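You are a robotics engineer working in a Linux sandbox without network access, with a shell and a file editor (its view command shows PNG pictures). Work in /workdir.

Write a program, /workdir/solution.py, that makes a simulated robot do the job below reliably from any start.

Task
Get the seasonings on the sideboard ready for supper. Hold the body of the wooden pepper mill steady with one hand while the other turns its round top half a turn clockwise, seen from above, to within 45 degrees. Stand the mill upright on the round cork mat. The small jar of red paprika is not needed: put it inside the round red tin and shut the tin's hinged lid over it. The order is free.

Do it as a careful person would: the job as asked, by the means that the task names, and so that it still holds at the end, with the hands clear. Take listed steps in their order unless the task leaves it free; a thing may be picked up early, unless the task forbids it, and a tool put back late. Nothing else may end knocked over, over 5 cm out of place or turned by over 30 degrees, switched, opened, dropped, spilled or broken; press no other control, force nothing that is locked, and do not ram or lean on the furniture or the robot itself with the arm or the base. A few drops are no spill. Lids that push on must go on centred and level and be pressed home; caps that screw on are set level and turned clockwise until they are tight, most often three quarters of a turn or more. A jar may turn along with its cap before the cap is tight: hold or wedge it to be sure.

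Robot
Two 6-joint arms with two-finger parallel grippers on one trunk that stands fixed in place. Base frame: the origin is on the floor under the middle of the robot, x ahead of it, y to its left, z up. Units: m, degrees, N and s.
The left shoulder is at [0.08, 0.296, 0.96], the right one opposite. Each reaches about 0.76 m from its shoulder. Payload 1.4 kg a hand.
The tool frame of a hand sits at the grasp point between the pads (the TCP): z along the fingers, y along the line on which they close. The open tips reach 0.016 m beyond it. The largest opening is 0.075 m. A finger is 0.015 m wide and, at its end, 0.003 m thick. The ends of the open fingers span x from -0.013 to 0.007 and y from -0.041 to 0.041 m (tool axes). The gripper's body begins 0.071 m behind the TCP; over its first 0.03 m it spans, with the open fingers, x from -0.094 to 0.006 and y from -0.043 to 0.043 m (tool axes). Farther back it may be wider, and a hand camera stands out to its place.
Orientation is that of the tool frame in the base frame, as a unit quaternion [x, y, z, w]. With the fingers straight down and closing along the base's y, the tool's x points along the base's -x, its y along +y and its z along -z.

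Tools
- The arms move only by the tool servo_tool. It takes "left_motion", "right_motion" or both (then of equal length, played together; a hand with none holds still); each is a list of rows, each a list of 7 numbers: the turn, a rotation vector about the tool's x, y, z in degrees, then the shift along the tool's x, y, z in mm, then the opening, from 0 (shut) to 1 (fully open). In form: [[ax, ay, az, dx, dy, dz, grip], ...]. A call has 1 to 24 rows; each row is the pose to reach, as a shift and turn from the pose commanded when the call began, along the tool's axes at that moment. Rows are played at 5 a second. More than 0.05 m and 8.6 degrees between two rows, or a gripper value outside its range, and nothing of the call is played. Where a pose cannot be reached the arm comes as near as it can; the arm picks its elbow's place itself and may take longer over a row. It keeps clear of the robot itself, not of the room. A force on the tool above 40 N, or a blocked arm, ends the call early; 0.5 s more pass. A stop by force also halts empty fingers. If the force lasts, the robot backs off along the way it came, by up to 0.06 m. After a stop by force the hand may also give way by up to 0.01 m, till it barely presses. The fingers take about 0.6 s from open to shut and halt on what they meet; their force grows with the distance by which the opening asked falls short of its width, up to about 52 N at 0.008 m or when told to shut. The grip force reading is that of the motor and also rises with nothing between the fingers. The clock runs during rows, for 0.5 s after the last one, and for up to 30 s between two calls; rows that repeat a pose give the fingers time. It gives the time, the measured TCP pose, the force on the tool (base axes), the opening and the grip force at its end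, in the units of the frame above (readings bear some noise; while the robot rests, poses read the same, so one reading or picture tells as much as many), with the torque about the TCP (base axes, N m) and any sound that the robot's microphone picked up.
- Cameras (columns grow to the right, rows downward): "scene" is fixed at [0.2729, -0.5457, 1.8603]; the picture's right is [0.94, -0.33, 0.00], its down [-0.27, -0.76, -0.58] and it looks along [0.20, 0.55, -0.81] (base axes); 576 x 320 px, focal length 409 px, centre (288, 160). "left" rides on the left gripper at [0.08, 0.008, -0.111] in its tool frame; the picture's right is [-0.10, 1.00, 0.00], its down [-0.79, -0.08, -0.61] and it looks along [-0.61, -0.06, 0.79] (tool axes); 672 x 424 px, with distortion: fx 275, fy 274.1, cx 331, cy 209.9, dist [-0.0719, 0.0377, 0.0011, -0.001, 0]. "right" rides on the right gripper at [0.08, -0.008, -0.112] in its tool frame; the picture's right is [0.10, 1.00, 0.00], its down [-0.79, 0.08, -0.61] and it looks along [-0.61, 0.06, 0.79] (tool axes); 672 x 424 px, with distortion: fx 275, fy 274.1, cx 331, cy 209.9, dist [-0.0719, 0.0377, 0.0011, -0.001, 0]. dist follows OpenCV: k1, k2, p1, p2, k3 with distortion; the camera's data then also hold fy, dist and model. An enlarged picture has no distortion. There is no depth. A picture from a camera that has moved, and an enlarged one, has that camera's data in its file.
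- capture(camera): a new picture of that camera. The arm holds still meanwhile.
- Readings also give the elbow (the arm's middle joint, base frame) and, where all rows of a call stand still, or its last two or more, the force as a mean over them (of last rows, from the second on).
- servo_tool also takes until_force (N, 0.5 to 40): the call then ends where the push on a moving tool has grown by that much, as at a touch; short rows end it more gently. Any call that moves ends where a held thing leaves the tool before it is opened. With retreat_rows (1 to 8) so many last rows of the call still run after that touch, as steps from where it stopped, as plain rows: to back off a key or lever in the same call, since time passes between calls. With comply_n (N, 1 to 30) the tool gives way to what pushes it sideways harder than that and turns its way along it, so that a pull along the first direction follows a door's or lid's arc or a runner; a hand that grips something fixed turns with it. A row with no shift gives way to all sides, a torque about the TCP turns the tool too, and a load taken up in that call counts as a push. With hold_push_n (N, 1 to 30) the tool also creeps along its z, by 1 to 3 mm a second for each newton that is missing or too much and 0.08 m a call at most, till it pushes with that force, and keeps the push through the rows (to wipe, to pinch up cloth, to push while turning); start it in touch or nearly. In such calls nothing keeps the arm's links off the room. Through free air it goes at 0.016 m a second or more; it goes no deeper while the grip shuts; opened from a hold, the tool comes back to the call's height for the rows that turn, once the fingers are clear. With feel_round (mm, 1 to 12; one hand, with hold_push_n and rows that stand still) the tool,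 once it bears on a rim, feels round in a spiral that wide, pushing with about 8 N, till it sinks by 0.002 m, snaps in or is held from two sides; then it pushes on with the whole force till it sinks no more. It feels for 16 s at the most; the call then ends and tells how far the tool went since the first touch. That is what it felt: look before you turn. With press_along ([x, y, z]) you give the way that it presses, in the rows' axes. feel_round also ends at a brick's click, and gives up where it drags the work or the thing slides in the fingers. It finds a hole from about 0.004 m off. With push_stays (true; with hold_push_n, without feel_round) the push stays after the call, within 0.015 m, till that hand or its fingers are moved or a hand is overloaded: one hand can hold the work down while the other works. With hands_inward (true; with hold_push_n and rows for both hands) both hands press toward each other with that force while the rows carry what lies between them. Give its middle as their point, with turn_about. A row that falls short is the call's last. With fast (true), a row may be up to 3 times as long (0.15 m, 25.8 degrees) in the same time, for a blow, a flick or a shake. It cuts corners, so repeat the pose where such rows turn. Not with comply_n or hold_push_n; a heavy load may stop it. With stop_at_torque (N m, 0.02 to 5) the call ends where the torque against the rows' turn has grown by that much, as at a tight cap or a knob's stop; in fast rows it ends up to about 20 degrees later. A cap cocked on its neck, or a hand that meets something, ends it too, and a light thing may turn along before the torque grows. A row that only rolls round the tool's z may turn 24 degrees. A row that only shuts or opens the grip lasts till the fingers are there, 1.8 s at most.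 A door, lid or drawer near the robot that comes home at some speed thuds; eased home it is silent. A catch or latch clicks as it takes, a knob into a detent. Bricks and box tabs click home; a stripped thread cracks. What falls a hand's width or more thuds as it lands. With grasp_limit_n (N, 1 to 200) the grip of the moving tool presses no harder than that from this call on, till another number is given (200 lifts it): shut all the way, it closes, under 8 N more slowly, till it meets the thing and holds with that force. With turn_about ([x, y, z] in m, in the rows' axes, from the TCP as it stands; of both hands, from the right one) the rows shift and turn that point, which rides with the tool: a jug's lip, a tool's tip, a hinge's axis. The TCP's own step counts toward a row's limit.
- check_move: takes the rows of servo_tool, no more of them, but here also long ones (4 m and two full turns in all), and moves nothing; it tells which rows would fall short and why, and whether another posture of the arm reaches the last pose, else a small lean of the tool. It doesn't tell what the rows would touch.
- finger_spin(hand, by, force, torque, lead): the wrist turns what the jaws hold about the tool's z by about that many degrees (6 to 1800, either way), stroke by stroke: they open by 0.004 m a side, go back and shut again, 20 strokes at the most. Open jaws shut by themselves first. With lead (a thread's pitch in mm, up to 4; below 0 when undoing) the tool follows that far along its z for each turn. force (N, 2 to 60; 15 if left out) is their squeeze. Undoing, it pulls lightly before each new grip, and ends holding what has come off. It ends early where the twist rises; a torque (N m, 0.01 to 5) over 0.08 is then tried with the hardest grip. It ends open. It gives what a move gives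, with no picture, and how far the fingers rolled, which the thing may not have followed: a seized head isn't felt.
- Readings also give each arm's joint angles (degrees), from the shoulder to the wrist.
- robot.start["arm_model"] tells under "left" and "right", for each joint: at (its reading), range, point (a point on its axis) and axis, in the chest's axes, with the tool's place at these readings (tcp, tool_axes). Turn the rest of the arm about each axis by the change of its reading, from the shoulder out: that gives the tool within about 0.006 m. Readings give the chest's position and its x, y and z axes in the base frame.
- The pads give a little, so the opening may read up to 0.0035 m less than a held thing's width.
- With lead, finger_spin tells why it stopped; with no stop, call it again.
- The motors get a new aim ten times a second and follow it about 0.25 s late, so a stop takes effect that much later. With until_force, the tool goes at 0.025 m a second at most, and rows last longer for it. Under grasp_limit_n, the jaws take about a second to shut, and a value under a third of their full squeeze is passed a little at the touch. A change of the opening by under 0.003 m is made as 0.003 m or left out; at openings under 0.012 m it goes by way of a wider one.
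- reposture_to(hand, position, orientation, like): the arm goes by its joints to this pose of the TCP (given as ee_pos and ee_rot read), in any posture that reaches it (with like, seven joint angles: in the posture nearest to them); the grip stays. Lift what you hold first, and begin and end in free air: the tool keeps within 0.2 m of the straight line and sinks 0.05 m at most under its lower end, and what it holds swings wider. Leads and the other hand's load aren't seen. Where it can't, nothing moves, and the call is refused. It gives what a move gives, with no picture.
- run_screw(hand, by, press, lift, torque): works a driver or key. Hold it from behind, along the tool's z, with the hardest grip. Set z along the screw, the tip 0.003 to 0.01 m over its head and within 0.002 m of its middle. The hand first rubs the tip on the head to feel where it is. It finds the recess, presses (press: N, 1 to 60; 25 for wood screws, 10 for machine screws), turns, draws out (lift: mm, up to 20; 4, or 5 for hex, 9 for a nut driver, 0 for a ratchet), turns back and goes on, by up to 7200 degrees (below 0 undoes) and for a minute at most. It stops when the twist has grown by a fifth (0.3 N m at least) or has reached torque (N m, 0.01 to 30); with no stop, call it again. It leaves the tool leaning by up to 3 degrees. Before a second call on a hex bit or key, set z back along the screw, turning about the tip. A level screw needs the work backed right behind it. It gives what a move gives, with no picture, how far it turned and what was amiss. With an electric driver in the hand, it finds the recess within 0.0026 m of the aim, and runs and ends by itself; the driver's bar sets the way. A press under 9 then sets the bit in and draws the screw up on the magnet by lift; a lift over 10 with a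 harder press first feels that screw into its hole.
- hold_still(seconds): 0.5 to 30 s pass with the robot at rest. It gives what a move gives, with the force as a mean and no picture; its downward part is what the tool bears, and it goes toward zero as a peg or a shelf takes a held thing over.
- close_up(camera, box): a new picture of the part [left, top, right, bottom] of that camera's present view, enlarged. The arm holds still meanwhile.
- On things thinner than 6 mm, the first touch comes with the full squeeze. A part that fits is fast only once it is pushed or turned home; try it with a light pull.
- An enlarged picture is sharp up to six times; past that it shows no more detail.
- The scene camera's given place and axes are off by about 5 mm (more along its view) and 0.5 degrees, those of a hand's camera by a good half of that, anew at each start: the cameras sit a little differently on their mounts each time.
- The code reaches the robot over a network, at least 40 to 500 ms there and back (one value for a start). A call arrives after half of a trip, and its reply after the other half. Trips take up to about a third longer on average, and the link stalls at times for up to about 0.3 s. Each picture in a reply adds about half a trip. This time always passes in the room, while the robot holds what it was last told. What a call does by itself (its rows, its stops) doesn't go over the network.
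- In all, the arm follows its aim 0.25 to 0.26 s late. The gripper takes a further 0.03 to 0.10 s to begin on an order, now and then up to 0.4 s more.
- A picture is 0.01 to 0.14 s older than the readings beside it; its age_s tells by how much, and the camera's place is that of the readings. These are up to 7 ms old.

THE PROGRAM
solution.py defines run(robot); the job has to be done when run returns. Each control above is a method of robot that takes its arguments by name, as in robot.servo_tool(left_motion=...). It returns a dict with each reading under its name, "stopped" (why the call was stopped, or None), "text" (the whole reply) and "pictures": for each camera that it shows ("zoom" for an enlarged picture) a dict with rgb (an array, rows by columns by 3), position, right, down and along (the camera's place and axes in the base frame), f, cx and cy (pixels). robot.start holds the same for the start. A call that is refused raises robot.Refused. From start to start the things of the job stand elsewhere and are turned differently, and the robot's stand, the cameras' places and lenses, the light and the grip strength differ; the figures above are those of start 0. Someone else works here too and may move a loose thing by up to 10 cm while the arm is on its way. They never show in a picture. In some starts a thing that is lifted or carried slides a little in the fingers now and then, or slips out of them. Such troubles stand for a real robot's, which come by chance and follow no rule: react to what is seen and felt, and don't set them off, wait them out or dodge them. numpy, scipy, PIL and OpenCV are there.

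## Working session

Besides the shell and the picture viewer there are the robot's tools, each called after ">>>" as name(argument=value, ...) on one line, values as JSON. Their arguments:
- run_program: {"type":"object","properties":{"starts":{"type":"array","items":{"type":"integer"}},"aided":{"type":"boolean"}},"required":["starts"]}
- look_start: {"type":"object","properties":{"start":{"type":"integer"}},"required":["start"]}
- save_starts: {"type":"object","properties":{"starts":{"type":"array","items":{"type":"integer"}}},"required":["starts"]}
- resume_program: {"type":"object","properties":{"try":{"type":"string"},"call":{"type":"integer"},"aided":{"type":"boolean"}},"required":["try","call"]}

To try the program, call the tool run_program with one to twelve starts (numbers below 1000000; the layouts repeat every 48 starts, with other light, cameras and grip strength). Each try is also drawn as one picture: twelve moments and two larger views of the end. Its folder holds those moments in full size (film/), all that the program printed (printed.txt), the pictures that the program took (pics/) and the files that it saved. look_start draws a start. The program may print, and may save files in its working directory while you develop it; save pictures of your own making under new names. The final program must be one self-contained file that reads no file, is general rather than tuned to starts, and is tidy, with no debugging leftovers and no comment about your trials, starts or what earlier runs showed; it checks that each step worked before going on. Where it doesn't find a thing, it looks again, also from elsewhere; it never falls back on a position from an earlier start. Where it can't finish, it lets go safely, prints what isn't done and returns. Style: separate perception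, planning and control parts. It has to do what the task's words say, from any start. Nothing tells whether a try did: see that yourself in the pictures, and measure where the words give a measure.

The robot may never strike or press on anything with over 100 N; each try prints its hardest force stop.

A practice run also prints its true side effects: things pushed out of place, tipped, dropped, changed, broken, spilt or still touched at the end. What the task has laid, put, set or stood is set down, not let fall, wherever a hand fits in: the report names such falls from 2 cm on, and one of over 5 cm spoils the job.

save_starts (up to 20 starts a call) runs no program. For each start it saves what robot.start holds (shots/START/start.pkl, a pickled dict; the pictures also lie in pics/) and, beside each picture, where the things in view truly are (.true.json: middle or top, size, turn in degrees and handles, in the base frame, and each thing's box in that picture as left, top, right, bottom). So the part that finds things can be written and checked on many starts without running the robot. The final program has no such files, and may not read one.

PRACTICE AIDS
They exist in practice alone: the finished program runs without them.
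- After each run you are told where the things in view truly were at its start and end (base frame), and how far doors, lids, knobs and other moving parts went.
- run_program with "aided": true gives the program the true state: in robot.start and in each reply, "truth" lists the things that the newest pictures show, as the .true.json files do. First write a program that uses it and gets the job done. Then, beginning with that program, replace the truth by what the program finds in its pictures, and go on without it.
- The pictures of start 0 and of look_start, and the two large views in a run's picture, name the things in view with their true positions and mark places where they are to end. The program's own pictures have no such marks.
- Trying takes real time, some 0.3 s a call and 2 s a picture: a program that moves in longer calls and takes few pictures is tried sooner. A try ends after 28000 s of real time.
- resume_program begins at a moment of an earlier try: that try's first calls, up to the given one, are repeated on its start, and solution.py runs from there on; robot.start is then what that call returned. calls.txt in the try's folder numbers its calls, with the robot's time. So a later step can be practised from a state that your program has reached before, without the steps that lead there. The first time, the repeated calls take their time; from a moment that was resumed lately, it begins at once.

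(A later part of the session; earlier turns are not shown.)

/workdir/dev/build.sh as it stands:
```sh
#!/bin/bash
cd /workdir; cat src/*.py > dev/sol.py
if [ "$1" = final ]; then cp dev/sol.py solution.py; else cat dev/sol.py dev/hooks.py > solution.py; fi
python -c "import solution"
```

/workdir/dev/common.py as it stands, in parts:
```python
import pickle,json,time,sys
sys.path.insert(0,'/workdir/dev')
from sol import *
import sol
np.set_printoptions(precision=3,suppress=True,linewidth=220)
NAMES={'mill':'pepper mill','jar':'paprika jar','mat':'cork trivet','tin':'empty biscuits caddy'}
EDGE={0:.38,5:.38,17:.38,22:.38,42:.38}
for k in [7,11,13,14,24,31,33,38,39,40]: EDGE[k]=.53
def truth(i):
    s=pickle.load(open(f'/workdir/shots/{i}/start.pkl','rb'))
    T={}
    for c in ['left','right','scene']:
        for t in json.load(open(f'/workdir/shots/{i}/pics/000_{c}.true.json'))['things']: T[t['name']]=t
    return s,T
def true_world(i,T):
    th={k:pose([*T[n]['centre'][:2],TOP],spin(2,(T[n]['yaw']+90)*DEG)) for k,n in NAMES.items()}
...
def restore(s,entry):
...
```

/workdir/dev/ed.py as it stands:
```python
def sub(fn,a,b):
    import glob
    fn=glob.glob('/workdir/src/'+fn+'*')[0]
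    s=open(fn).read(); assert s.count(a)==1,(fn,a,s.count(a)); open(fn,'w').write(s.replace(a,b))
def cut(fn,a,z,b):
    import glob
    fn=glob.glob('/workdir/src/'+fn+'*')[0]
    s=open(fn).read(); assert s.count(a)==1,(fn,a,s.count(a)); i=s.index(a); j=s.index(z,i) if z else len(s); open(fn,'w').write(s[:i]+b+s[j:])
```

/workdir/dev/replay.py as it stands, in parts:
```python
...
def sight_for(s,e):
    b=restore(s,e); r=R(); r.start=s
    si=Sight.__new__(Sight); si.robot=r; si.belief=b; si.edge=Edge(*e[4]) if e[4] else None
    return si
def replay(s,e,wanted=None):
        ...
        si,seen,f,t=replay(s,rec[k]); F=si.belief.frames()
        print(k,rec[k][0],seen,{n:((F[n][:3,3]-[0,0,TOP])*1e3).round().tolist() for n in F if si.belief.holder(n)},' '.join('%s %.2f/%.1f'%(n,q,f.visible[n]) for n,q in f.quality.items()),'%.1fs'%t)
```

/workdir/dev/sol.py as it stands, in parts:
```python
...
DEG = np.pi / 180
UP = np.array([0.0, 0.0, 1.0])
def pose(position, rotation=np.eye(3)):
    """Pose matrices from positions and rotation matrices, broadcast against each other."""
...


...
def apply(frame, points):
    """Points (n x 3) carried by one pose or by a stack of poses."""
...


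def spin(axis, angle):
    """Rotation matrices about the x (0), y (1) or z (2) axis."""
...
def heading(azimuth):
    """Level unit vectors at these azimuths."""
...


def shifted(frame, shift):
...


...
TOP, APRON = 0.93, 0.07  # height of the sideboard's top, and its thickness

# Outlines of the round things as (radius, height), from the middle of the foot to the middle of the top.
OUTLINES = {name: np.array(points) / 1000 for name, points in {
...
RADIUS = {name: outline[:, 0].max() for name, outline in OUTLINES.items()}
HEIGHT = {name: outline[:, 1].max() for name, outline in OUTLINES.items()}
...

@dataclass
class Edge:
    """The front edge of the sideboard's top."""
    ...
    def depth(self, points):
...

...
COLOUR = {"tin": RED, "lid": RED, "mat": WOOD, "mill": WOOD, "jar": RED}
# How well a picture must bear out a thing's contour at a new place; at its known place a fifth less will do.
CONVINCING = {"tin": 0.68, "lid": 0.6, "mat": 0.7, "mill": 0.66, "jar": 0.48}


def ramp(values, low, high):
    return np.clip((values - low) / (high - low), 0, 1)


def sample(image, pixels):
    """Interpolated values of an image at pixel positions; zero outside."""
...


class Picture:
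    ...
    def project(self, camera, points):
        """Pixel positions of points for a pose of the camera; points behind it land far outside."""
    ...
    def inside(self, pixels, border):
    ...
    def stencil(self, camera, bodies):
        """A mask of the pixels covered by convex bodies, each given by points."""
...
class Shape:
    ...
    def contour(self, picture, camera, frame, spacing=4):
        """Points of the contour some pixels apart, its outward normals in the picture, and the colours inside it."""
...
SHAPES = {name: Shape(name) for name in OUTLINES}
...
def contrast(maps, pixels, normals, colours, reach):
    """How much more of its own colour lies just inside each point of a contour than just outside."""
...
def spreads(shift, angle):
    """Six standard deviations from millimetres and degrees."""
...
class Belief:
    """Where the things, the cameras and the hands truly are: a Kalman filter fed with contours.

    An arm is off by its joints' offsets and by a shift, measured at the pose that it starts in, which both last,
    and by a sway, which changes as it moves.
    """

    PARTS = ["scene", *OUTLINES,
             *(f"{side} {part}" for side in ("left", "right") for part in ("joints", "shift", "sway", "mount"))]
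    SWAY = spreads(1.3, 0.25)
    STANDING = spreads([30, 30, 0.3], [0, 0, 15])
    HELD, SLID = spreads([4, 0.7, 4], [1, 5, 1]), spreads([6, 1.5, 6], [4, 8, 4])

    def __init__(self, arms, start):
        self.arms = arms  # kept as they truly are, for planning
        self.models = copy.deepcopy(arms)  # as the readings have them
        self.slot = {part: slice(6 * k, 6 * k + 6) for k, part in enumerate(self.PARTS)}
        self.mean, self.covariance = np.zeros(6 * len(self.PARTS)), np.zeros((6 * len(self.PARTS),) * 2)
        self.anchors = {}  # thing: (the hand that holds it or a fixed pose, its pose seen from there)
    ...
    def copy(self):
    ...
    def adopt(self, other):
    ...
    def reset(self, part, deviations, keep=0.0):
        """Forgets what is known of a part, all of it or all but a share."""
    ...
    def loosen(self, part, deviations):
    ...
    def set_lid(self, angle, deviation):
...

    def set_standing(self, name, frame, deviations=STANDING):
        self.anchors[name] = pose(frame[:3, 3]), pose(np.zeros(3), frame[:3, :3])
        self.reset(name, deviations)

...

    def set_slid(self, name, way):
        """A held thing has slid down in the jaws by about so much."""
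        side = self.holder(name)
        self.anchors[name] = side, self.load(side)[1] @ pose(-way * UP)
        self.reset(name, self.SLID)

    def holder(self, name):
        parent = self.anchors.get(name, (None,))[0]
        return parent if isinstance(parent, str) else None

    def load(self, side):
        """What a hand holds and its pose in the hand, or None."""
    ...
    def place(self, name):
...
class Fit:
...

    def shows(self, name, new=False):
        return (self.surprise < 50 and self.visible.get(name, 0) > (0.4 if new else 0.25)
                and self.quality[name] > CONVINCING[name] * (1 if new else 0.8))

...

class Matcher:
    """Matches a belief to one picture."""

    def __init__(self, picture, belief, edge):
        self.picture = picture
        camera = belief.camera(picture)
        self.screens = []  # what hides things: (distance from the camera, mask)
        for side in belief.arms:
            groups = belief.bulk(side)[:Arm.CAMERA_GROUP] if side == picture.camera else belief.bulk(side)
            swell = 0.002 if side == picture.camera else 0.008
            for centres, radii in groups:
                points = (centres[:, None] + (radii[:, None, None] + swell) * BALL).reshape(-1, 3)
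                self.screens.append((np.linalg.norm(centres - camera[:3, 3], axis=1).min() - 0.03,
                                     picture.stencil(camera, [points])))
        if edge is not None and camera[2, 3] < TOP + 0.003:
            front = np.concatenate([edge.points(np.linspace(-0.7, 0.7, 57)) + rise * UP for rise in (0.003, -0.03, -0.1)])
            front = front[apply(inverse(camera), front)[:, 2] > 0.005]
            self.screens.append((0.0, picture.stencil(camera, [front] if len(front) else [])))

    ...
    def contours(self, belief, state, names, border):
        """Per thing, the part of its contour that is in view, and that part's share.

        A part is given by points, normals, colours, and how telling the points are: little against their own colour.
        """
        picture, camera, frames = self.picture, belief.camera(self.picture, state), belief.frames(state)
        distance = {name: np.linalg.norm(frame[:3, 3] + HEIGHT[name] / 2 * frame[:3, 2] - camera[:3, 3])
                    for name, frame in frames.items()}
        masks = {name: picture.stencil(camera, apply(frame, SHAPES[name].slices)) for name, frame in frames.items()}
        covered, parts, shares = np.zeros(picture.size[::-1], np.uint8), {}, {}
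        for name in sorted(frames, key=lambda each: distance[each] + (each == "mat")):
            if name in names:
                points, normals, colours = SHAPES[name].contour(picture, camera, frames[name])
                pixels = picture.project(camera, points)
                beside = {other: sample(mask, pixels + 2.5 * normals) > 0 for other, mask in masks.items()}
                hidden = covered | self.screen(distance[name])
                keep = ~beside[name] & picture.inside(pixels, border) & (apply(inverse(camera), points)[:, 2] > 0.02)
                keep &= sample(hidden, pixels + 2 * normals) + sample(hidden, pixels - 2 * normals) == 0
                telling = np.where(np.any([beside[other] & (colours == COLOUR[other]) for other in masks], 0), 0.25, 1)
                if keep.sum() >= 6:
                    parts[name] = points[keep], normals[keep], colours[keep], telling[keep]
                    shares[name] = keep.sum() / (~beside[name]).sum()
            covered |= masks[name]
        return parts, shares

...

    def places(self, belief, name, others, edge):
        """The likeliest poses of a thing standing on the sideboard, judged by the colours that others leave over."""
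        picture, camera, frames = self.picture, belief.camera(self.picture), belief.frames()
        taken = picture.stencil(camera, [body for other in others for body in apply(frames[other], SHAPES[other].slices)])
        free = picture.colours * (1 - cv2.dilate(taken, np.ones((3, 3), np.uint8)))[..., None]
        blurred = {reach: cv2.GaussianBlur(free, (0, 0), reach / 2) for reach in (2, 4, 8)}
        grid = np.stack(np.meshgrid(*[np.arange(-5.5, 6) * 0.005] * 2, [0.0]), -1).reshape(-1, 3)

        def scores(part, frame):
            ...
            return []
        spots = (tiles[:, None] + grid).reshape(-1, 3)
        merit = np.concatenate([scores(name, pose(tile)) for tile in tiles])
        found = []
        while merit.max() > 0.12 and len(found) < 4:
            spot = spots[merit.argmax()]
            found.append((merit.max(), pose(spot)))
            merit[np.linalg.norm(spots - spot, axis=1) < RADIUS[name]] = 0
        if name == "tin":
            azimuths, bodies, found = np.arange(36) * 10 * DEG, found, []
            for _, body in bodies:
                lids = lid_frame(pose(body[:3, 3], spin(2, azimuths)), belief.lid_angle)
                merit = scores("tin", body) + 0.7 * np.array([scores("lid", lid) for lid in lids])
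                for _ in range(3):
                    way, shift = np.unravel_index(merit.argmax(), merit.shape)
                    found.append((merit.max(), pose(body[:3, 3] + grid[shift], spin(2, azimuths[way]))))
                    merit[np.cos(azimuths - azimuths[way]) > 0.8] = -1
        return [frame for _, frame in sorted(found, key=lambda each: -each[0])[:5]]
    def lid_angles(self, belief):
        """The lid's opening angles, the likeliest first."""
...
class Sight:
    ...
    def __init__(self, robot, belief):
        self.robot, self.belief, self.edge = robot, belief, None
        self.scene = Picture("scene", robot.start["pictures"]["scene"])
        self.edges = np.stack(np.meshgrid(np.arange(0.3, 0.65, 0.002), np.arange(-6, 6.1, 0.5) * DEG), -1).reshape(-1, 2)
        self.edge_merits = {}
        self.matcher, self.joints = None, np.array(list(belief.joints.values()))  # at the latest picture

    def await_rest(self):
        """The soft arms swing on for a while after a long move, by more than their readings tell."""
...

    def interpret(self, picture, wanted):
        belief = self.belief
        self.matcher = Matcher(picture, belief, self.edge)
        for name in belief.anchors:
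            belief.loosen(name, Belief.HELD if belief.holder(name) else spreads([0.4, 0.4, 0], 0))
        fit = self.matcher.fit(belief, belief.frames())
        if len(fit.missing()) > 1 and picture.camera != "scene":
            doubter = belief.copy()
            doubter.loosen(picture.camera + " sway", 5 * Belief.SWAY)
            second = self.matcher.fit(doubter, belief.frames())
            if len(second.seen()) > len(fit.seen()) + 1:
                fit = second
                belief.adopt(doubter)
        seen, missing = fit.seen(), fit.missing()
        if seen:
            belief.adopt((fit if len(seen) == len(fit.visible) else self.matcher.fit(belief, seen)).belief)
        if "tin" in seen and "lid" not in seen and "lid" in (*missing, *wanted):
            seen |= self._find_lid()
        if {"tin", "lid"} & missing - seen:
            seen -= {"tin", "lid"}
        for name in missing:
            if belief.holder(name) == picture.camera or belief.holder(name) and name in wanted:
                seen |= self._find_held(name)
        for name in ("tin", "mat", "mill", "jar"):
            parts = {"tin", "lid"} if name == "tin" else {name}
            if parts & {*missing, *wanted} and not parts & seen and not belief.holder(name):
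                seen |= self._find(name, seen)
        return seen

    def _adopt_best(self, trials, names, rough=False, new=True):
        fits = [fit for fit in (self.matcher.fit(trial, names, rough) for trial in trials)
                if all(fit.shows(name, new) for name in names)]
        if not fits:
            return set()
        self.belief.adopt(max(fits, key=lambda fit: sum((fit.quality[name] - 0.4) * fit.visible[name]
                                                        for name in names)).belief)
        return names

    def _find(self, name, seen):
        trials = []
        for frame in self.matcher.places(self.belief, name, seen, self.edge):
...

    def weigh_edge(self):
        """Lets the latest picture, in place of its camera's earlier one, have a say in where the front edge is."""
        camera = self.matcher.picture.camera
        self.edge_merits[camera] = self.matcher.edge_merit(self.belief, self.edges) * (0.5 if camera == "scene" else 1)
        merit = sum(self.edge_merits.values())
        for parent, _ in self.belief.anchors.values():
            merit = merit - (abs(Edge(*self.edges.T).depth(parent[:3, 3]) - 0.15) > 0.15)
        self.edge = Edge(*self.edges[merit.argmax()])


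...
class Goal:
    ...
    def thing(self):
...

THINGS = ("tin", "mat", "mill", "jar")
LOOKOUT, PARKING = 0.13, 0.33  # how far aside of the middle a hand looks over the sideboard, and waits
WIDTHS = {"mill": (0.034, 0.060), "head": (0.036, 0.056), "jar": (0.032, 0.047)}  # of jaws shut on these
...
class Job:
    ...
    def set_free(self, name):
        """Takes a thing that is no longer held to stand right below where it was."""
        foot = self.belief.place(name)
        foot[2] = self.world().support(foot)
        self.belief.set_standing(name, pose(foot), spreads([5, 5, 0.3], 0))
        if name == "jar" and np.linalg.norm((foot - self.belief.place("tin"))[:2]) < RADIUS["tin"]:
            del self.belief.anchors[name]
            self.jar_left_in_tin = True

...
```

View /workdir/dev/m.png

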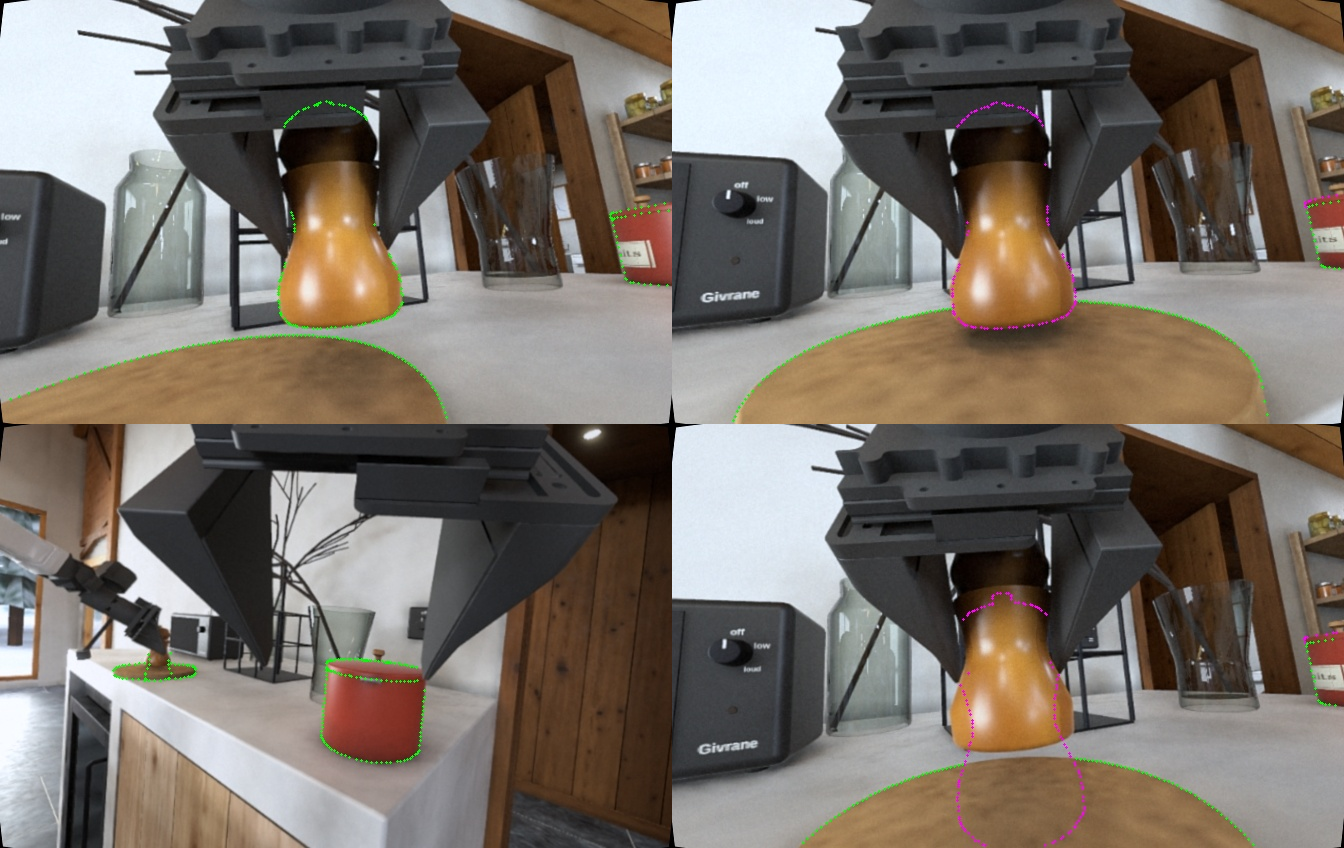

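```bash
cd /workdir/dev && cat > e4.py <<'EOF'
from ed import *
sub('05','''@dataclass
class Edge:''','''def middle(name, frame):
    return frame[..., :3, 3] + HEIGHT[name] / 2 * frame[..., :3, 2]


def lies(frame):
    return abs(frame[2, 2]) < 0.7


def lying_pose(name, spot, azimuth):
    """Poses of a thing that lies on its side, with its middle over a spot and its top towards an azimuth."""
    return pose(spot + RADIUS[name] * UP - HEIGHT[name] / 2 * heading(azimuth), spin(2, azimuth) @ spin(1, np.pi / 2))


@dataclass
class Edge:''')
sub('10','''# How well a picture must bear out a thing's contour at a new place; at its known place a fifth less will do.
CONVINCING = {"tin": 0.68, "lid": 0.6, "mat": 0.7, "mill": 0.66, "jar": 0.48}
''','''CONVINCING = {"tin": 0.68, "lid": 0.6, "mat": 0.7, "mill": 0.66, "jar": 0.48}  # how well a contour must be borne out
KNOWN, NEW, DOUBTED = 0.8, 1.0, 1.15  # the share of that asked at a thing's known place, a new one, one seen empty
''')
cut('10','    def set_slid(self, name, way):','    def holder(','''    def set_slid(self, name, way):
        """A held thing has slid down in the jaws by about so much since they shut."""
        self.reset(name, self.SLID)
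        self.mean[self.slot[name]][:3] = -way * self.anchors[name][1][:3, 2]

''')
cut('10','    def shows(self, name, new=False):','class Matcher:','''    def shows(self, name, demand=KNOWN):
        return (self.surprise < 50 and self.visible.get(name, 0) > (0.25 if demand == KNOWN else 0.4)
                and self.quality[name] > CONVINCING[name] * demand)

    def lacks(self, name):
        """Whether the thing's place is in good view and plainly empty."""
        return self.visible.get(name, 0) > 0.6 and self.quality[name] < 0.5 * CONVINCING[name]

    def seen(self):
        return {name for name in self.visible if self.shows(name)}

    def missing(self):
        """The things that the picture should show, but doesn't."""
        return {name for name, share in self.visible.items() if share > 0.45} - self.seen()


''')
sub('10','''            swell = 0.002 if side == picture.camera else 0.008
            for centres, radii in groups:
''','''            for count, (centres, radii) in enumerate(groups):
                swell = 0.008 if side != picture.camera else 0.002 if count < 2 else 0.011
''')
sub('10','''        distance = {name: np.linalg.norm(frame[:3, 3] + HEIGHT[name] / 2 * frame[:3, 2] - camera[:3, 3])
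                    for name, frame in frames.items()}
''','''        distance = {name: np.linalg.norm(middle(name, frame) - camera[:3, 3]) for name, frame in frames.items()}
''')
cut('10','    def places(self, belief, name, others, edge):','        if name == "tin":\n            azimuths','''    def places(self, belief, name, others, tiles):
        """The likeliest poses of a thing that rests on one of the tiles, judged by the colours that others leave."""
        picture, camera, frames = self.picture, belief.camera(self.picture), belief.frames()
        taken = picture.stencil(camera, [body for other in others for body in apply(frames[other], SHAPES[other].slices)])
        free = picture.colours * (1 - cv2.dilate(taken, np.ones((3, 3), np.uint8)))[..., None]
        blurred = {reach: cv2.GaussianBlur(free, (0, 0), reach / 2) for reach in (2, 4, 8)}
        grid = np.stack(np.meshgrid(*[np.arange(-5.5, 6) * TILE / 12] * 2, [0.0]), -1).reshape(-1, 3)

        def scores(part, frame):
            scale = picture.focal[0] / np.linalg.norm(frame[:3, 3] - camera[:3, 3])
            reach = min(blurred, key=lambda each: abs(each - 0.005 * scale))
            points, normals, colours = SHAPES[part].contour(picture, camera, frame, 0.2 * RADIUS[part] * scale)
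            pixels = picture.project(camera, points + grid[:, None])
            match = contrast(blurred[reach], pixels, normals, colours, reach) * picture.inside(pixels, reach + 2)
            return match.sum(1) / max(len(points), 1)

        probes = tiles[:, None] + np.concatenate([grid + share * HEIGHT[name] * UP for share in (0.2, 0.5, 0.8)])
        tiles = tiles[(sample(blurred[2], picture.project(camera, probes))[..., COLOUR[name]].max(1) > 0.3)
                      & (np.linalg.norm(tiles - camera[:3, 3], axis=1) > RADIUS[name] + 0.05)]
        attitudes = [np.eye(4), *lying_pose(name, np.zeros(3), np.arange(12 * (name == "jar")) * 30 * DEG)]
        tried = np.array([shifted(attitude, tile) for attitude in attitudes for tile in tiles]).reshape(-1, 4, 4)
        merit, found = np.array([scores(name, frame) for frame in tried]), []
        while merit.max(initial=0) > 0.12 and len(found) < 4 + (name == "jar"):
            best, shift = np.unravel_index(merit.argmax(), merit.shape)
            found.append((merit.max(), shifted(tried[best], grid[shift])))
            gaps = np.linalg.norm(middle(name, tried)[:, None] + grid - middle(name, found[-1][1]), axis=-1)
            merit[(gaps < RADIUS[name]) & (tried[:, None, :3, 2] @ tried[best, :3, 2] > 0.7)] = 0
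''')
sub('10','''def ramp(values''','''TILE = 0.06  # side of the squares in which the sideboard is searched


def ramp(values''')
sub('10','''one seen empty


TILE''','''one seen empty
TILE''')
sub('10','''        self.edge_merits = {}
''','''        self.edge_merits = {}
        self.absences = Counter()  # thing: how many pictures have been searched for it in vain since it was last seen
        self.empty_places = {"mill": [], "jar": []}  # where the small things have plainly not been since then
''')
cut('10','    def interpret(self, picture, wanted):','    def weigh_edge','''    def interpret(self, picture, wanted):
        """Updates the belief by a picture, searches it for what is wanted or missing, and tells what it shows."""
        belief = self.belief
        self.matcher = Matcher(picture, belief, self.edge)
        fit = self._track()
        seen, missing = {name for name in fit.visible if self._trusts(fit, name, KNOWN)}, fit.missing()
        if seen:
            belief.adopt((fit if len(seen) == len(fit.visible) else self.matcher.fit(belief, seen)).belief)
        if "tin" in seen and "lid" not in seen and "lid" in (*missing, *wanted):
            seen |= self._find_lid()
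        if {"tin", "lid"} & missing - seen:
            seen -= {"tin", "lid"}
        for name in THINGS:
            parts = {"tin", "lid"} if name == "tin" else {name}
            if belief.holder(name):
                seen |= self._find_held(name) if belief.holder(name) == picture.camera and name not in seen else set()
            elif parts & {*missing, *wanted} and not parts & seen:
                if name in self.empty_places and fit.lacks(name):
                    self.empty_places[name].append(belief.place(name))
                seen |= self._find(name, parts, seen, fit.quality[name] if name in missing else 0.0)
                self.absences[name] += 1
        for name in seen:
            del self.absences[name]
            if name in self.empty_places and fit.shows(name, DOUBTED):
                self.empty_places[name].clear()
        return seen

    def _track(self):
        """Matches all things at their known places; if several fail, the hand may be farther off than thought."""
        belief, camera = self.belief, self.matcher.picture.camera
        for name in belief.anchors:
            belief.loosen(name, Belief.HELD if belief.holder(name) else spreads([0.4, 0.4, 0], 0))
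        fit = self.matcher.fit(belief, belief.frames())
        if len(fit.missing()) > 1 and camera != "scene":
            doubter = belief.copy()
            doubter.loosen(camera + " sway", 5 * Belief.SWAY)
            second = self.matcher.fit(doubter, belief.frames())
            if len(second.seen()) > len(fit.seen()) + 1:
                belief.adopt(doubter)
                return second
        return fit

    def _trusts(self, fit, name, demand):
        doubted = any(np.linalg.norm(fit.belief.place(name) - place) < 0.025 for place in self.empty_places.get(name, ()))
        return fit.shows(name, DOUBTED if doubted else demand)

    def _adopt_best(self, fits, names, demand=NEW):
        fits = [fit for fit in fits if all(self._trusts(fit, name, demand) for name in names)]
        if not fits:
            return set()
        self.belief.adopt(max(fits, key=lambda fit: sum((fit.quality[name] - 0.4) * fit.visible[name]
                                                        for name in names)).belief)
        return names

    def _tiles(self, name):
        """Where to search for a thing: near its last place, and the longer it has been away, the farther from it."""
        tiles = np.array([(x, y, TOP) for x in np.arange(0.33, 0.85, TILE) for y in np.arange(-0.6, 0.7, TILE)])
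        frames = self.belief.frames()
        if self.edge is not None:
            tiles = tiles[abs(self.edge.depth(tiles) - 0.15) < 0.19]
        if name in frames:
            tiles = tiles[np.linalg.norm(tiles - frames[name][:3, 3], axis=1) < 0.15 + 0.03 * self.absences[name]]
        if name in ("mill", "jar") and "mat" in frames:
            tiles[np.linalg.norm(tiles - frames["mat"][:3, 3], axis=1) < RADIUS["mat"] - 0.02, 2] += HEIGHT["mat"]
        return tiles

    def _find(self, name, parts, seen, old_quality):
        """Searches the picture for a thing. Another place than its old one has to fit clearly better."""
        fits, old = [], self.belief.frames().get(name, np.eye(4))
        for frame in self.matcher.places(self.belief, name, seen, self._tiles(name)):
            trial = self.belief.copy()
            trial.set_resting(name, frame)
            fit = self.matcher.fit(trial, parts, rough=False)
            if fit.quality.get(name, 0) > old_quality + 0.15 or np.linalg.norm(fit.belief.place(name) - old[:3, 3]) < 0.03:
                fits.append(fit)
        return self._adopt_best(fits, parts)

    def _find_held(self, name):
        fits = []
        for way in np.arange(0, 0.5 * HEIGHT[name], 0.012):
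            trial = self.belief.copy()
            trial.set_slid(name, way)
            fits.append(self.matcher.fit(trial, {name}))
        return self._adopt_best([fit for fit in fits if fit.belief.place(name)[2] > TOP - 0.006], {name}, KNOWN)

    def _find_lid(self):
        fits = []
        for angle in self.matcher.lid_angles(self.belief)[:3]:
            trial = self.belief.copy()
            trial.set_lid(angle, 5 * DEG)
            fits.append(self.matcher.fit(trial, {"lid"}, rough=False))
        return self._adopt_best(fits, {"lid"})

''')
sub('10','    def set_standing(self, name, frame, deviations=STANDING):','    def set_resting(self, name, frame, deviations=RESTING):')
sub('10','    STANDING = spreads','    RESTING = spreads')
sub('40','THINGS = ("tin", "mat", "mill", "jar")\n','')
sub('05','# Outlines of the round things','THINGS = ("tin", "mat", "mill", "jar")\n# Outlines of the round things')
sub('40','self.belief.set_standing(','self.belief.set_resting(')
EOF
python e4.py && ./build.sh && sed -i 's/    return si$/    si.absences=Counter(); si.empty_places={"mill":[],"jar":[]}\n    return si/' replay.py && export OMP_NUM_THREADS=1 OPENBLAS_NUM_THREADS=1; python replay.py 022_start244 35 36 37 39 41; python replay.py 021_start193 34 35;  cat > r218.py <<'EOF'
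from replay import *
s,rec=load('022_start218')
for k in list(range(34,56))+[66,67,68,69,73,79]:
    si,seen,f,t=replay(s,rec[k]); F=si.belief.frames(); j=F['jar']
    print(k,rec[k][0],rec[k][3],'jar' in seen,(middle('jar',j)*1e3).round(),'az %.0f'%(np.arctan2(j[1,2],j[0,2])/DEG) if lies(j) else 'up','mill','mill' in seen,(F['mill'][:3,3]*1e3).round(),' '.join('%s %.2f/%.1f'%(n,q,f.visible[n]) for n,q in f.quality.items() if n in('jar','mill')),'%.1fs'%t)
EOF
python r218.py
```

```text
35 left {'mat', 'lid', 'mill', 'tin'} {'mill': [560.0, 352.0, 39.0]} mill 0.99/0.4 tin 0.63/0.4 lid 0.96/0.3 mat 1.00/0.5 0.4s
36 left {'mat', 'mill', 'tin'} {'mill': [563.0, 378.0, 33.0]} mill 0.90/0.4 tin 0.69/0.4 lid 1.00/0.2 mat 0.99/0.5 0.5s
37 left {'mat', 'mill', 'tin'} {'mill': [562.0, 407.0, 23.0]} mill 0.85/0.4 tin 0.65/0.3 lid 0.95/0.2 mat 1.00/0.5 0.5s
39 left {'mat', 'tin'} {'mill': [563.0, 407.0, 13.0]} mill 0.07/0.7 tin 0.68/0.4 lid 0.90/0.2 mat 1.00/0.4 1.1s
41 left set() {'mill': [564.0, 407.0, 11.0]} mill 0.24/0.6 lid 0.77/0.2 tin 0.72/0.2 mat 1.00/0.2 0.9s
34 left {'mill', 'mat'} {'mill': [587.0, 503.0, 15.0]} mill 0.86/0.7 mat 1.00/0.4 1.3s
35 left {'mill', 'mat'} {'mill': [590.0, 529.0, 15.0]} mill 0.80/0.7 mat 0.97/0.4 1.0s
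34 left ['jar'] True [585. -99. 951.] az -52 mill True [552. 327. 944.] mill 0.85/0.9 jar 0.60/1.0 1.1s
35 right ['jar'] True [589. -97. 951.] az -51 mill True [598. 441. 930.] jar 0.92/1.0 mill 0.71/1.0 2.1s
36 scene ['jar'] True [587. -98. 951.] az -48 mill False [552. 327. 944.] jar 0.94/1.0 1.1s
37 scene ['jar'] True [587. -98. 951.] az -51 mill True [552. 327. 944.] jar 0.88/1.0 mill 0.62/1.0 0.7s
38 right ['jar'] True [589. -97. 951.] az -51 mill True [552. 327. 944.] jar 0.81/1.0 mill 0.63/1.0 1.5s
39 right ['jar'] True [586. -98. 951.] az -48 mill True [552. 327. 944.] jar 0.67/1.0 mill 0.79/0.5 1.7s
40 right ['jar'] True [588. -95. 951.] az -53 mill True [552. 327. 944.] jar 0.88/1.0 mill 0.58/1.0 1.1s
41 right ['jar'] True [589. -95. 951.] az -45 mill True [551. 327. 944.] jar 0.81/1.0 mill 0.58/1.0 1.1s
42 scene ['jar'] True [587. -97. 951.] az -51 mill True [551. 327. 944.] jar 0.86/1.0 mill 0.63/1.0 0.7s
43 left ['jar'] True [587. -97. 951.] az -49 mill False [551. 327. 944.] mill 0.71/0.2 jar 0.70/1.0 1.0s
44 left ['jar'] True [586. -97. 951.] az -49 mill False [551. 327. 944.] jar 0.78/1.0 mill 0.28/0.1 1.0s
45 left ['jar'] True [574. -88. 951.] az 120 mill True [552. 327. 944.] mill 0.85/1.0 jar 0.52/1.0 1.0s
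46 left ['jar'] True [ 582. -100.  951.] az -59 mill True [551. 327. 944.] mill 0.85/1.0 jar 0.56/1.0 1.1s
47 right ['jar'] True [591. -96. 951.] az -52 mill True [552. 327. 944.] jar 0.93/1.0 mill 0.57/1.0 1.1s
48 left ['jar'] True [578. -97. 968.] up mill True [552. 327. 944.] mill 0.87/0.9 jar 0.39/1.0 0.5s
49 right ['jar'] True [590. -96. 951.] az -50 mill True [564. 366. 944.] jar 0.90/1.0 mill 0.72/1.0 1.7s
50 left ['jar'] True [578. -97. 968.] up mill True [552. 327. 944.] mill 0.88/0.9 jar 0.48/0.9 0.2s
51 left ['jar'] True [579. -98. 968.] up mill True [552. 327. 944.] mill 0.84/0.9 jar 0.42/1.0 0.3s
52 right ['jar'] True [589. -96. 951.] az -50 mill True [552. 327. 944.] jar 0.74/1.0 mill 0.60/0.8 1.1s
53 left ['jar'] True [579. -97. 968.] up mill True [552. 327. 944.] mill 0.86/0.9 jar 0.44/1.0 0.4s
54 right ['jar'] True [589. -97. 951.] az -50 mill True [552. 327. 944.] jar 0.75/1.0 mill 0.84/0.5 1.2s
55 left ['jar'] True [579. -97. 968.] up mill True [552. 327. 944.] mill 0.86/0.9 jar 0.44/0.9 0.2s
66 left ['jar'] True [587. -96. 951.] az -49 mill False [640. 549. 930.] jar 0.81/1.0 0.9s
67 left ['jar'] False [579. -97. 968.] up mill False [640. 549. 930.] mill 0.01/1.0 jar 0.33/1.0 1.3s
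68 left ['jar'] True [579. -97. 968.] up mill False [640. 549. 930.] jar 0.49/0.8 0.2s
69 right ['jar'] True [589. -95. 951.] az -51 mill False [640. 549. 930.] jar 0.80/1.0 mill 0.03/0.3 1.1s
73 left ['mill'] True [580. -97. 968.] up mill False [640. 549. 930.] jar 0.43/1.0 0.2s
79 left ['mill'] True [585. -99. 951.] az -53 mill False [640. 548. 930.] mill 0.01/0.3 jar 0.60/1.0 1.3s
```

```bash
cd /workdir; wc -l src/*.py solution.py; cat dev/build.sh; cat src/00_head.py src/05_things.py
```

```text
   100 src/00_head.py
   167 src/05_things.py
   637 src/10_perception.py
   494 src/20_planning.py
   106 src/30_control.py
   431 src/40_task.py
  2001 solution.py
  3936 total
#!/bin/bash
cd /workdir; cat src/*.py > dev/sol.py
if [ "$1" = final ]; then cp dev/sol.py solution.py; else cat dev/sol.py dev/hooks.py > solution.py; fi
python -c "import solution"
"""Seasonings for supper: paprika into the tin, lid shut, mill top turned, mill onto the mat.

The file has five parts: the things of the job, perception, planning, control and the job itself.
Lengths are in metres and angles in radians; poses are 4 x 4 matrices in the base frame.
"""
import copy
from collections import Counter
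from dataclasses import dataclass, replace

import cv2
import numpy as np
from scipy.spatial.distance import cdist
from scipy.spatial.transform import Rotation

DEG = np.pi / 180
UP = np.array([0.0, 0.0, 1.0])


def pose(position, rotation=np.eye(3)):
    """Pose matrices from positions and rotation matrices, broadcast against each other."""
    position, rotation = np.asarray(position, float), np.asarray(rotation, float)
    out = np.zeros(np.broadcast_shapes(position.shape[:-1], rotation.shape[:-2]) + (4, 4))
    out[..., :3, :3], out[..., :3, 3], out[..., 3, 3] = rotation, position, 1.0
    return out


def inverse(frame):
    back = np.swapaxes(frame[..., :3, :3], -1, -2)
    return pose(-np.einsum("...ij,...j->...i", back, frame[..., :3, 3]), back)


def apply(frame, points):
    """Points (n x 3) carried by one pose or by a stack of poses."""
    return np.asarray(points) @ np.swapaxes(frame[..., :3, :3], -1, -2) + frame[..., None, :3, 3]


def spin(axis, angle):
    """Rotation matrices about the x (0), y (1) or z (2) axis."""
    angle = np.asarray(angle, float)
    out = np.zeros(angle.shape + (3, 3))
    i, j = (axis + 1) % 3, (axis + 2) % 3
    out[..., axis, axis] = 1.0
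    out[..., i, i] = out[..., j, j] = np.cos(angle)
    out[..., j, i], out[..., i, j] = np.sin(angle), -np.sin(angle)
    return out


def turn(vector):
    return Rotation.from_rotvec(vector).as_matrix()


def turn_vector(rotation):
    return Rotation.from_matrix(rotation).as_rotvec()


def nudge(steps):
    """Poses from rows of six: a shift and a rotation vector."""
    return pose(steps[..., :3], turn(steps[..., 3:].reshape(-1, 3)).reshape(steps.shape[:-1] + (3, 3)))


def twist(frame):
    return np.concatenate([frame[..., :3, 3], turn_vector(frame[..., :3, :3])], -1)


def heading(azimuth):
    """Level unit vectors at these azimuths."""
    return np.stack([np.cos(azimuth), np.sin(azimuth), np.zeros_like(azimuth)], -1)


def shifted(frame, shift):
    return pose(frame[..., :3, 3] + shift, frame[..., :3, :3])


def unit(vectors):
    return vectors / np.maximum(np.linalg.norm(vectors, axis=-1, keepdims=True), 1e-12)


def search(judge, low, high, first=600, rounds=14, brood=120, seeds=(), enough=-np.inf):
    """Evolutionary search in a box. judge maps rows of parameters to (scores, margins).

    The search begins anew a few times while the best margin is not far below zero, but not enough.
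    """
    rng, found = np.random.default_rng(0), []
    low, high = np.asarray(low, float), np.asarray(high, float)
    for _ in range(4):
        trials = np.vstack([*(() if found else seeds), rng.uniform(low, high, (first, len(low)))])
        scores, rooms = np.hstack([judge(part) for part in np.array_split(trials, len(trials) // brood + 1)])
        for step in range(rounds):
            best = np.argsort(-scores)[:brood // (4 + step) + 2]
            spread = (high - low) * 0.2 * 0.82 ** step * (rng.random((brood, len(low))) < 0.6)
            young = np.clip(trials[rng.choice(best, brood)] + spread * rng.normal(size=spread.shape), low, high)
            trials, (scores, rooms) = np.vstack([trials[best], young]), (
                np.r_[old[best], new] for old, new in zip((scores, rooms), judge(young)))
        found.append((scores.max(), trials[scores.argmax()], rooms[scores.argmax()]))
        _, choice, margin = max(found, key=lambda each: each[0])
        if not -0.012 < margin < enough:
            break
    return choice, margin


# ======================================================================================
# The things of the job and the robot's build
# ======================================================================================

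TOP, APRON = 0.93, 0.07  # height of the sideboard's top, and its thickness

THINGS = ("tin", "mat", "mill", "jar")
# Outlines of the round things as (radius, height), from the middle of the foot to the middle of the top.
OUTLINES = {name: np.array(points) / 1000 for name, points in {
    "mill": [(0, 0), (25.5, 0), (28.5, 4), (28.8, 12), (28, 18), (23.4, 29), (19.7, 40), (19.9, 46), (21.5, 54),
             (25, 66), (19.8, 67), (25.5, 80), (22.2, 92.5), (18.5, 96.5), (11, 99.5), (5.2, 100.5), (5, 106),
             (0, 106)],
    "jar": [(0, 0), (18.8, 0), (20.6, 3), (20.6, 57), (18.5, 60), (19.8, 60.5), (19.8, 74), (18, 75), (0, 75)],
    "mat": [(0, 0), (89, 0), (90, 2), (90, 12), (88, 14), (0, 14)],
    "tin": [(0, 0), (67, 0), (70, 3), (70, 100), (0, 100)],
    "lid": [(0, 0), (70.8, 0), (70.8, 7), (40, 10.5), (0, 12)],
}.items()}
RADIUS = {name: outline[:, 0].max() for name, outline in OUTLINES.items()}
HEIGHT = {name: outline[:, 1].max() for name, outline in OUTLINES.items()}
GRIP_HEIGHTS = {"mill": (0.042, 0.085), "jar": (0.060, 0.068)}  # where they are best grasped, and at the highest
GRIP_WIDTH = {"mill": 0.051, "jar": 0.041}
JAR_CAP = 0.060  # height at which the jar's wooden cap begins
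MILL_NECK = 0.072  # a height between the body's shoulder and the widest part of the mill's top
TIN_WALL, TIN_FLOOR = 0.003, 0.009
HINGE = np.array([0.073, 0.0, 0.101])  # in the tin's frame, whose x points at the hinge
KNOB = np.array([-0.031, 0.0, 0.023])  # in the lid's frame
LID_OPEN = 105 * DEG


def lid_frame(tin, angle):
    """Pose of the middle of the lid's underside at these opening angles."""
    return tin @ pose(HINGE, spin(1, angle)) @ pose([-HINGE[0], 0.0, 0.0])


def middle(name, frame):
    return frame[..., :3, 3] + HEIGHT[name] / 2 * frame[..., :3, 2]


def lies(frame):
    return abs(frame[2, 2]) < 0.7


def lying_pose(name, spot, azimuth):
    """Poses of a thing that lies on its side, with its middle over a spot and its top towards an azimuth."""
    return pose(spot + RADIUS[name] * UP - HEIGHT[name] / 2 * heading(azimuth), spin(2, azimuth) @ spin(1, np.pi / 2))


@dataclass
class Edge:
    """The front edge of the sideboard's top."""

    front: float  # its distance from the robot's middle
    facing: float  # azimuth from it towards the back

    def depth(self, points):
        return (points * heading(self.facing)).sum(-1) - self.front

    def points(self, along, depth=0.0):
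        """Points of the top's plane, so far to the left and so far behind the edge."""
        along, ahead = (np.asarray(each)[..., None] for each in (along, self.front + depth))
        return ahead * heading(self.facing) + along * heading(self.facing + np.pi / 2) + TOP * UP


WIDEST = 0.075  # opening of the jaws
LEVEL_TOOL = np.array([[0.0, 0.0, 1.0], [0.0, 1.0, 0.0], [-1.0, 0.0, 0.0]])  # fingers ahead, camera below


def tool_pose(stance):
    """Tool poses from stances: x, y, z, then the fingers' azimuth, their dip and the roll about them."""
    stance = np.asarray(stance, float)
    return pose(stance[..., :3],
                spin(2, stance[..., 3]) @ spin(1, stance[..., 4]) @ spin(0, stance[..., 5]) @ LEVEL_TOOL)


def stance_of(frame):
    axes = frame[..., :3, :3] @ LEVEL_TOOL.T
    dip = np.arcsin(np.clip(-axes[..., 2, 0], -1, 1))
    upright = dip > 80 * DEG  # azimuth and roll are one and the same here, so the roll is taken as none
    azimuth = np.where(upright, np.arctan2(-axes[..., 0, 1], axes[..., 1, 1]),
                       np.arctan2(axes[..., 1, 0], axes[..., 0, 0]))
    rest = spin(2, -azimuth) @ axes
    angles = [azimuth, np.arctan2(-rest[..., 2, 0], rest[..., 0, 0]), np.arctan2(-rest[..., 1, 2], rest[..., 1, 1])]
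    return np.concatenate([frame[..., :3, 3], np.stack(angles, -1)], -1)


def _finger_balls():
    """Balls (x, y, z, radius) that fill the triangular finger on the +y side of shut jaws."""
    balls = []
    for z, back in [(13, -5), (6, -13), (-2, -21), (-11, -29), (-21, -38), (-32, -47), (-43, -58), (-54, -74),
                    (-64, -92)]:
        radius, front = min(1.8 + 0.125 * (16 - z), 11), 7.5 - z / 30
        count = int(np.clip(np.ceil((front - back) / (3 * radius)), 2, 4))
        balls += [(x, radius, z, radius) for x in np.linspace(front - radius, back + radius, count)]
    return np.array(balls) / 1000


class Arm:
    """Kinematics and bulk of one arm. Joints: yaw, shoulder, elbow, wrist dip, wrist yaw, roll."""

    SHOULDER, UPPER, FORE, WRIST, TOOL = 0.02, 0.264, np.array([0.245, 0, 0.06]), 0.074, np.array([0.1663, 0, -0.044])
    LOW = np.array([-140, -88, 14, -88, -88, -118]) * DEG
    HIGH = np.array([140, 118, 175, 88, 88, 118]) * DEG
    FINGER = _finger_balls()
    # Convex groups of balls: the link that carries them (6 is the tool), then x, y, z and radius in mm.
    BULK = [(link, np.array(balls) / 1000) for link, balls in [
        (6, [(x, y, -84, 17) for x in (-9, -44, -79) for y in (-28, 0, 28)]),
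        (6, [(-44, 0, z, 31) for z in (-110, -135, -160, -180)]),
        (6, [(x, 0, -122, 8) for x in (0, 15, 30, 45, 60)] + [(82, 0, -119, 18)]),
        (3, [(74, 0, 62, 38), (40, 0, 45, 30), (0, 0, 0, 42)]),
        (2, [(x, 0, 60, 32) for x in (50, 95, 140, 185, 225)]),
        (1, [(0, 0, z, 42) for z in (66, 132, 198, 264)])]]
    CAMERA = np.array([0.08, 0.0, -0.111])  # in the tool's frame
    CAMERA_GROUP = 4  # the place of the camera's stalk among the groups, after the two fingers

    def __init__(self, name, start):
        self.name, self.side = name, 1 if name == "left" else -1
        points = np.array(start["arm_model"][name]["point"]) + start["chest position"]
        self.base = np.array([points[0, 0], points[0, 1], points[1, 2]])
        self.offsets = np.zeros(6)  # true minus read joint angles, as far as they are known

    def read_joints(self, reply):
        yaw, shoulder, _, elbow, dip, swing, roll = np.array(reply[self.name + "_joint angles"]) * DEG
        return np.array([-self.side * yaw, shoulder, elbow, dip, self.side * (swing - np.pi / 2), -self.side * roll])

    def links(self, joints):
        """Poses of the six links and of the tool."""
        joints = np.moveaxis(np.asarray(joints), -1, 0)
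        frames = [pose(self.base, spin(2, joints[0]))]
        for shift, axis, angle in [([self.SHOULDER, 0, 0], 1, joints[1]), (self.UPPER * UP, 1, joints[2] - np.pi / 2),
                                   (self.FORE, 1, joints[3]), ([self.WRIST, 0, 0], 2, joints[4]),
                                   (np.zeros(3), 0, joints[5])]:
            frames.append(frames[-1] @ pose(shift, spin(axis, angle)))
        return frames + [frames[-1] @ pose(self.TOOL, LEVEL_TOOL)]

    def tool(self, joints):
        return self.links(joints)[-1]

    def solve(self, tool):
        """Joint angles for tool poses, and the slack: about how far the tool is from the limits of its reach."""
        axes = tool[..., :3, :3] @ LEVEL_TOOL.T
        wrist = tool[..., :3, 3] - axes @ self.TOOL - self.base
        yaw = np.arctan2(wrist[..., 1], wrist[..., 0])
        axes = spin(2, -yaw) @ axes
        dip = np.arctan2(-axes[..., 2, 0], axes[..., 0, 0])
        out = np.hypot(wrist[..., 0], wrist[..., 1]) - self.SHOULDER - self.WRIST * np.cos(dip)
        up = wrist[..., 2] + self.WRIST * np.sin(dip)
        span, fore, kink = np.hypot(out, up), np.linalg.norm(self.FORE), np.arctan2(self.FORE[2], self.FORE[0])
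        bend = np.arccos(np.clip((span ** 2 - self.UPPER ** 2 - fore ** 2) / (2 * self.UPPER * fore), -1, 1))
        shoulder = np.arctan2(out, up) - np.arctan2(fore * np.sin(bend), self.UPPER + fore * np.cos(bend))
        joints = np.stack([yaw, shoulder, bend + kink, dip - shoulder - bend - kink + np.pi / 2,
                           np.arcsin(np.clip(axes[..., 1, 0], -1, 1)), np.arctan2(-axes[..., 1, 2], axes[..., 1, 1])], -1)
        room = np.minimum(joints - self.offsets - self.LOW, self.HIGH - joints + self.offsets).min(-1)
        return joints, np.minimum(self.UPPER + fore - span, 0.15 * room + np.where(bend > 0.1, 0, 1))

    def groups(self, joints, opening):
        """The arm's bulk as convex groups of balls (centres, radii); the two fingers come first."""
        links = self.links(joints)
        aside = links[6][..., None, :3, 1] * np.asarray(opening)[..., None, None] / 2
        fingers = [(apply(links[6], self.FINGER[:, :3] * [1, side, 1]) + side * aside, self.FINGER[:, 3])
                   for side in (1, -1)]
        return fingers + [(apply(links[link], balls[:, :3]), balls[:, 3]) for link, balls in self.BULK]

    def balls(self, joints, opening):
        centres, radii = zip(*self.groups(joints, opening))
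        return np.concatenate(centres, -2), np.concatenate(radii)
```

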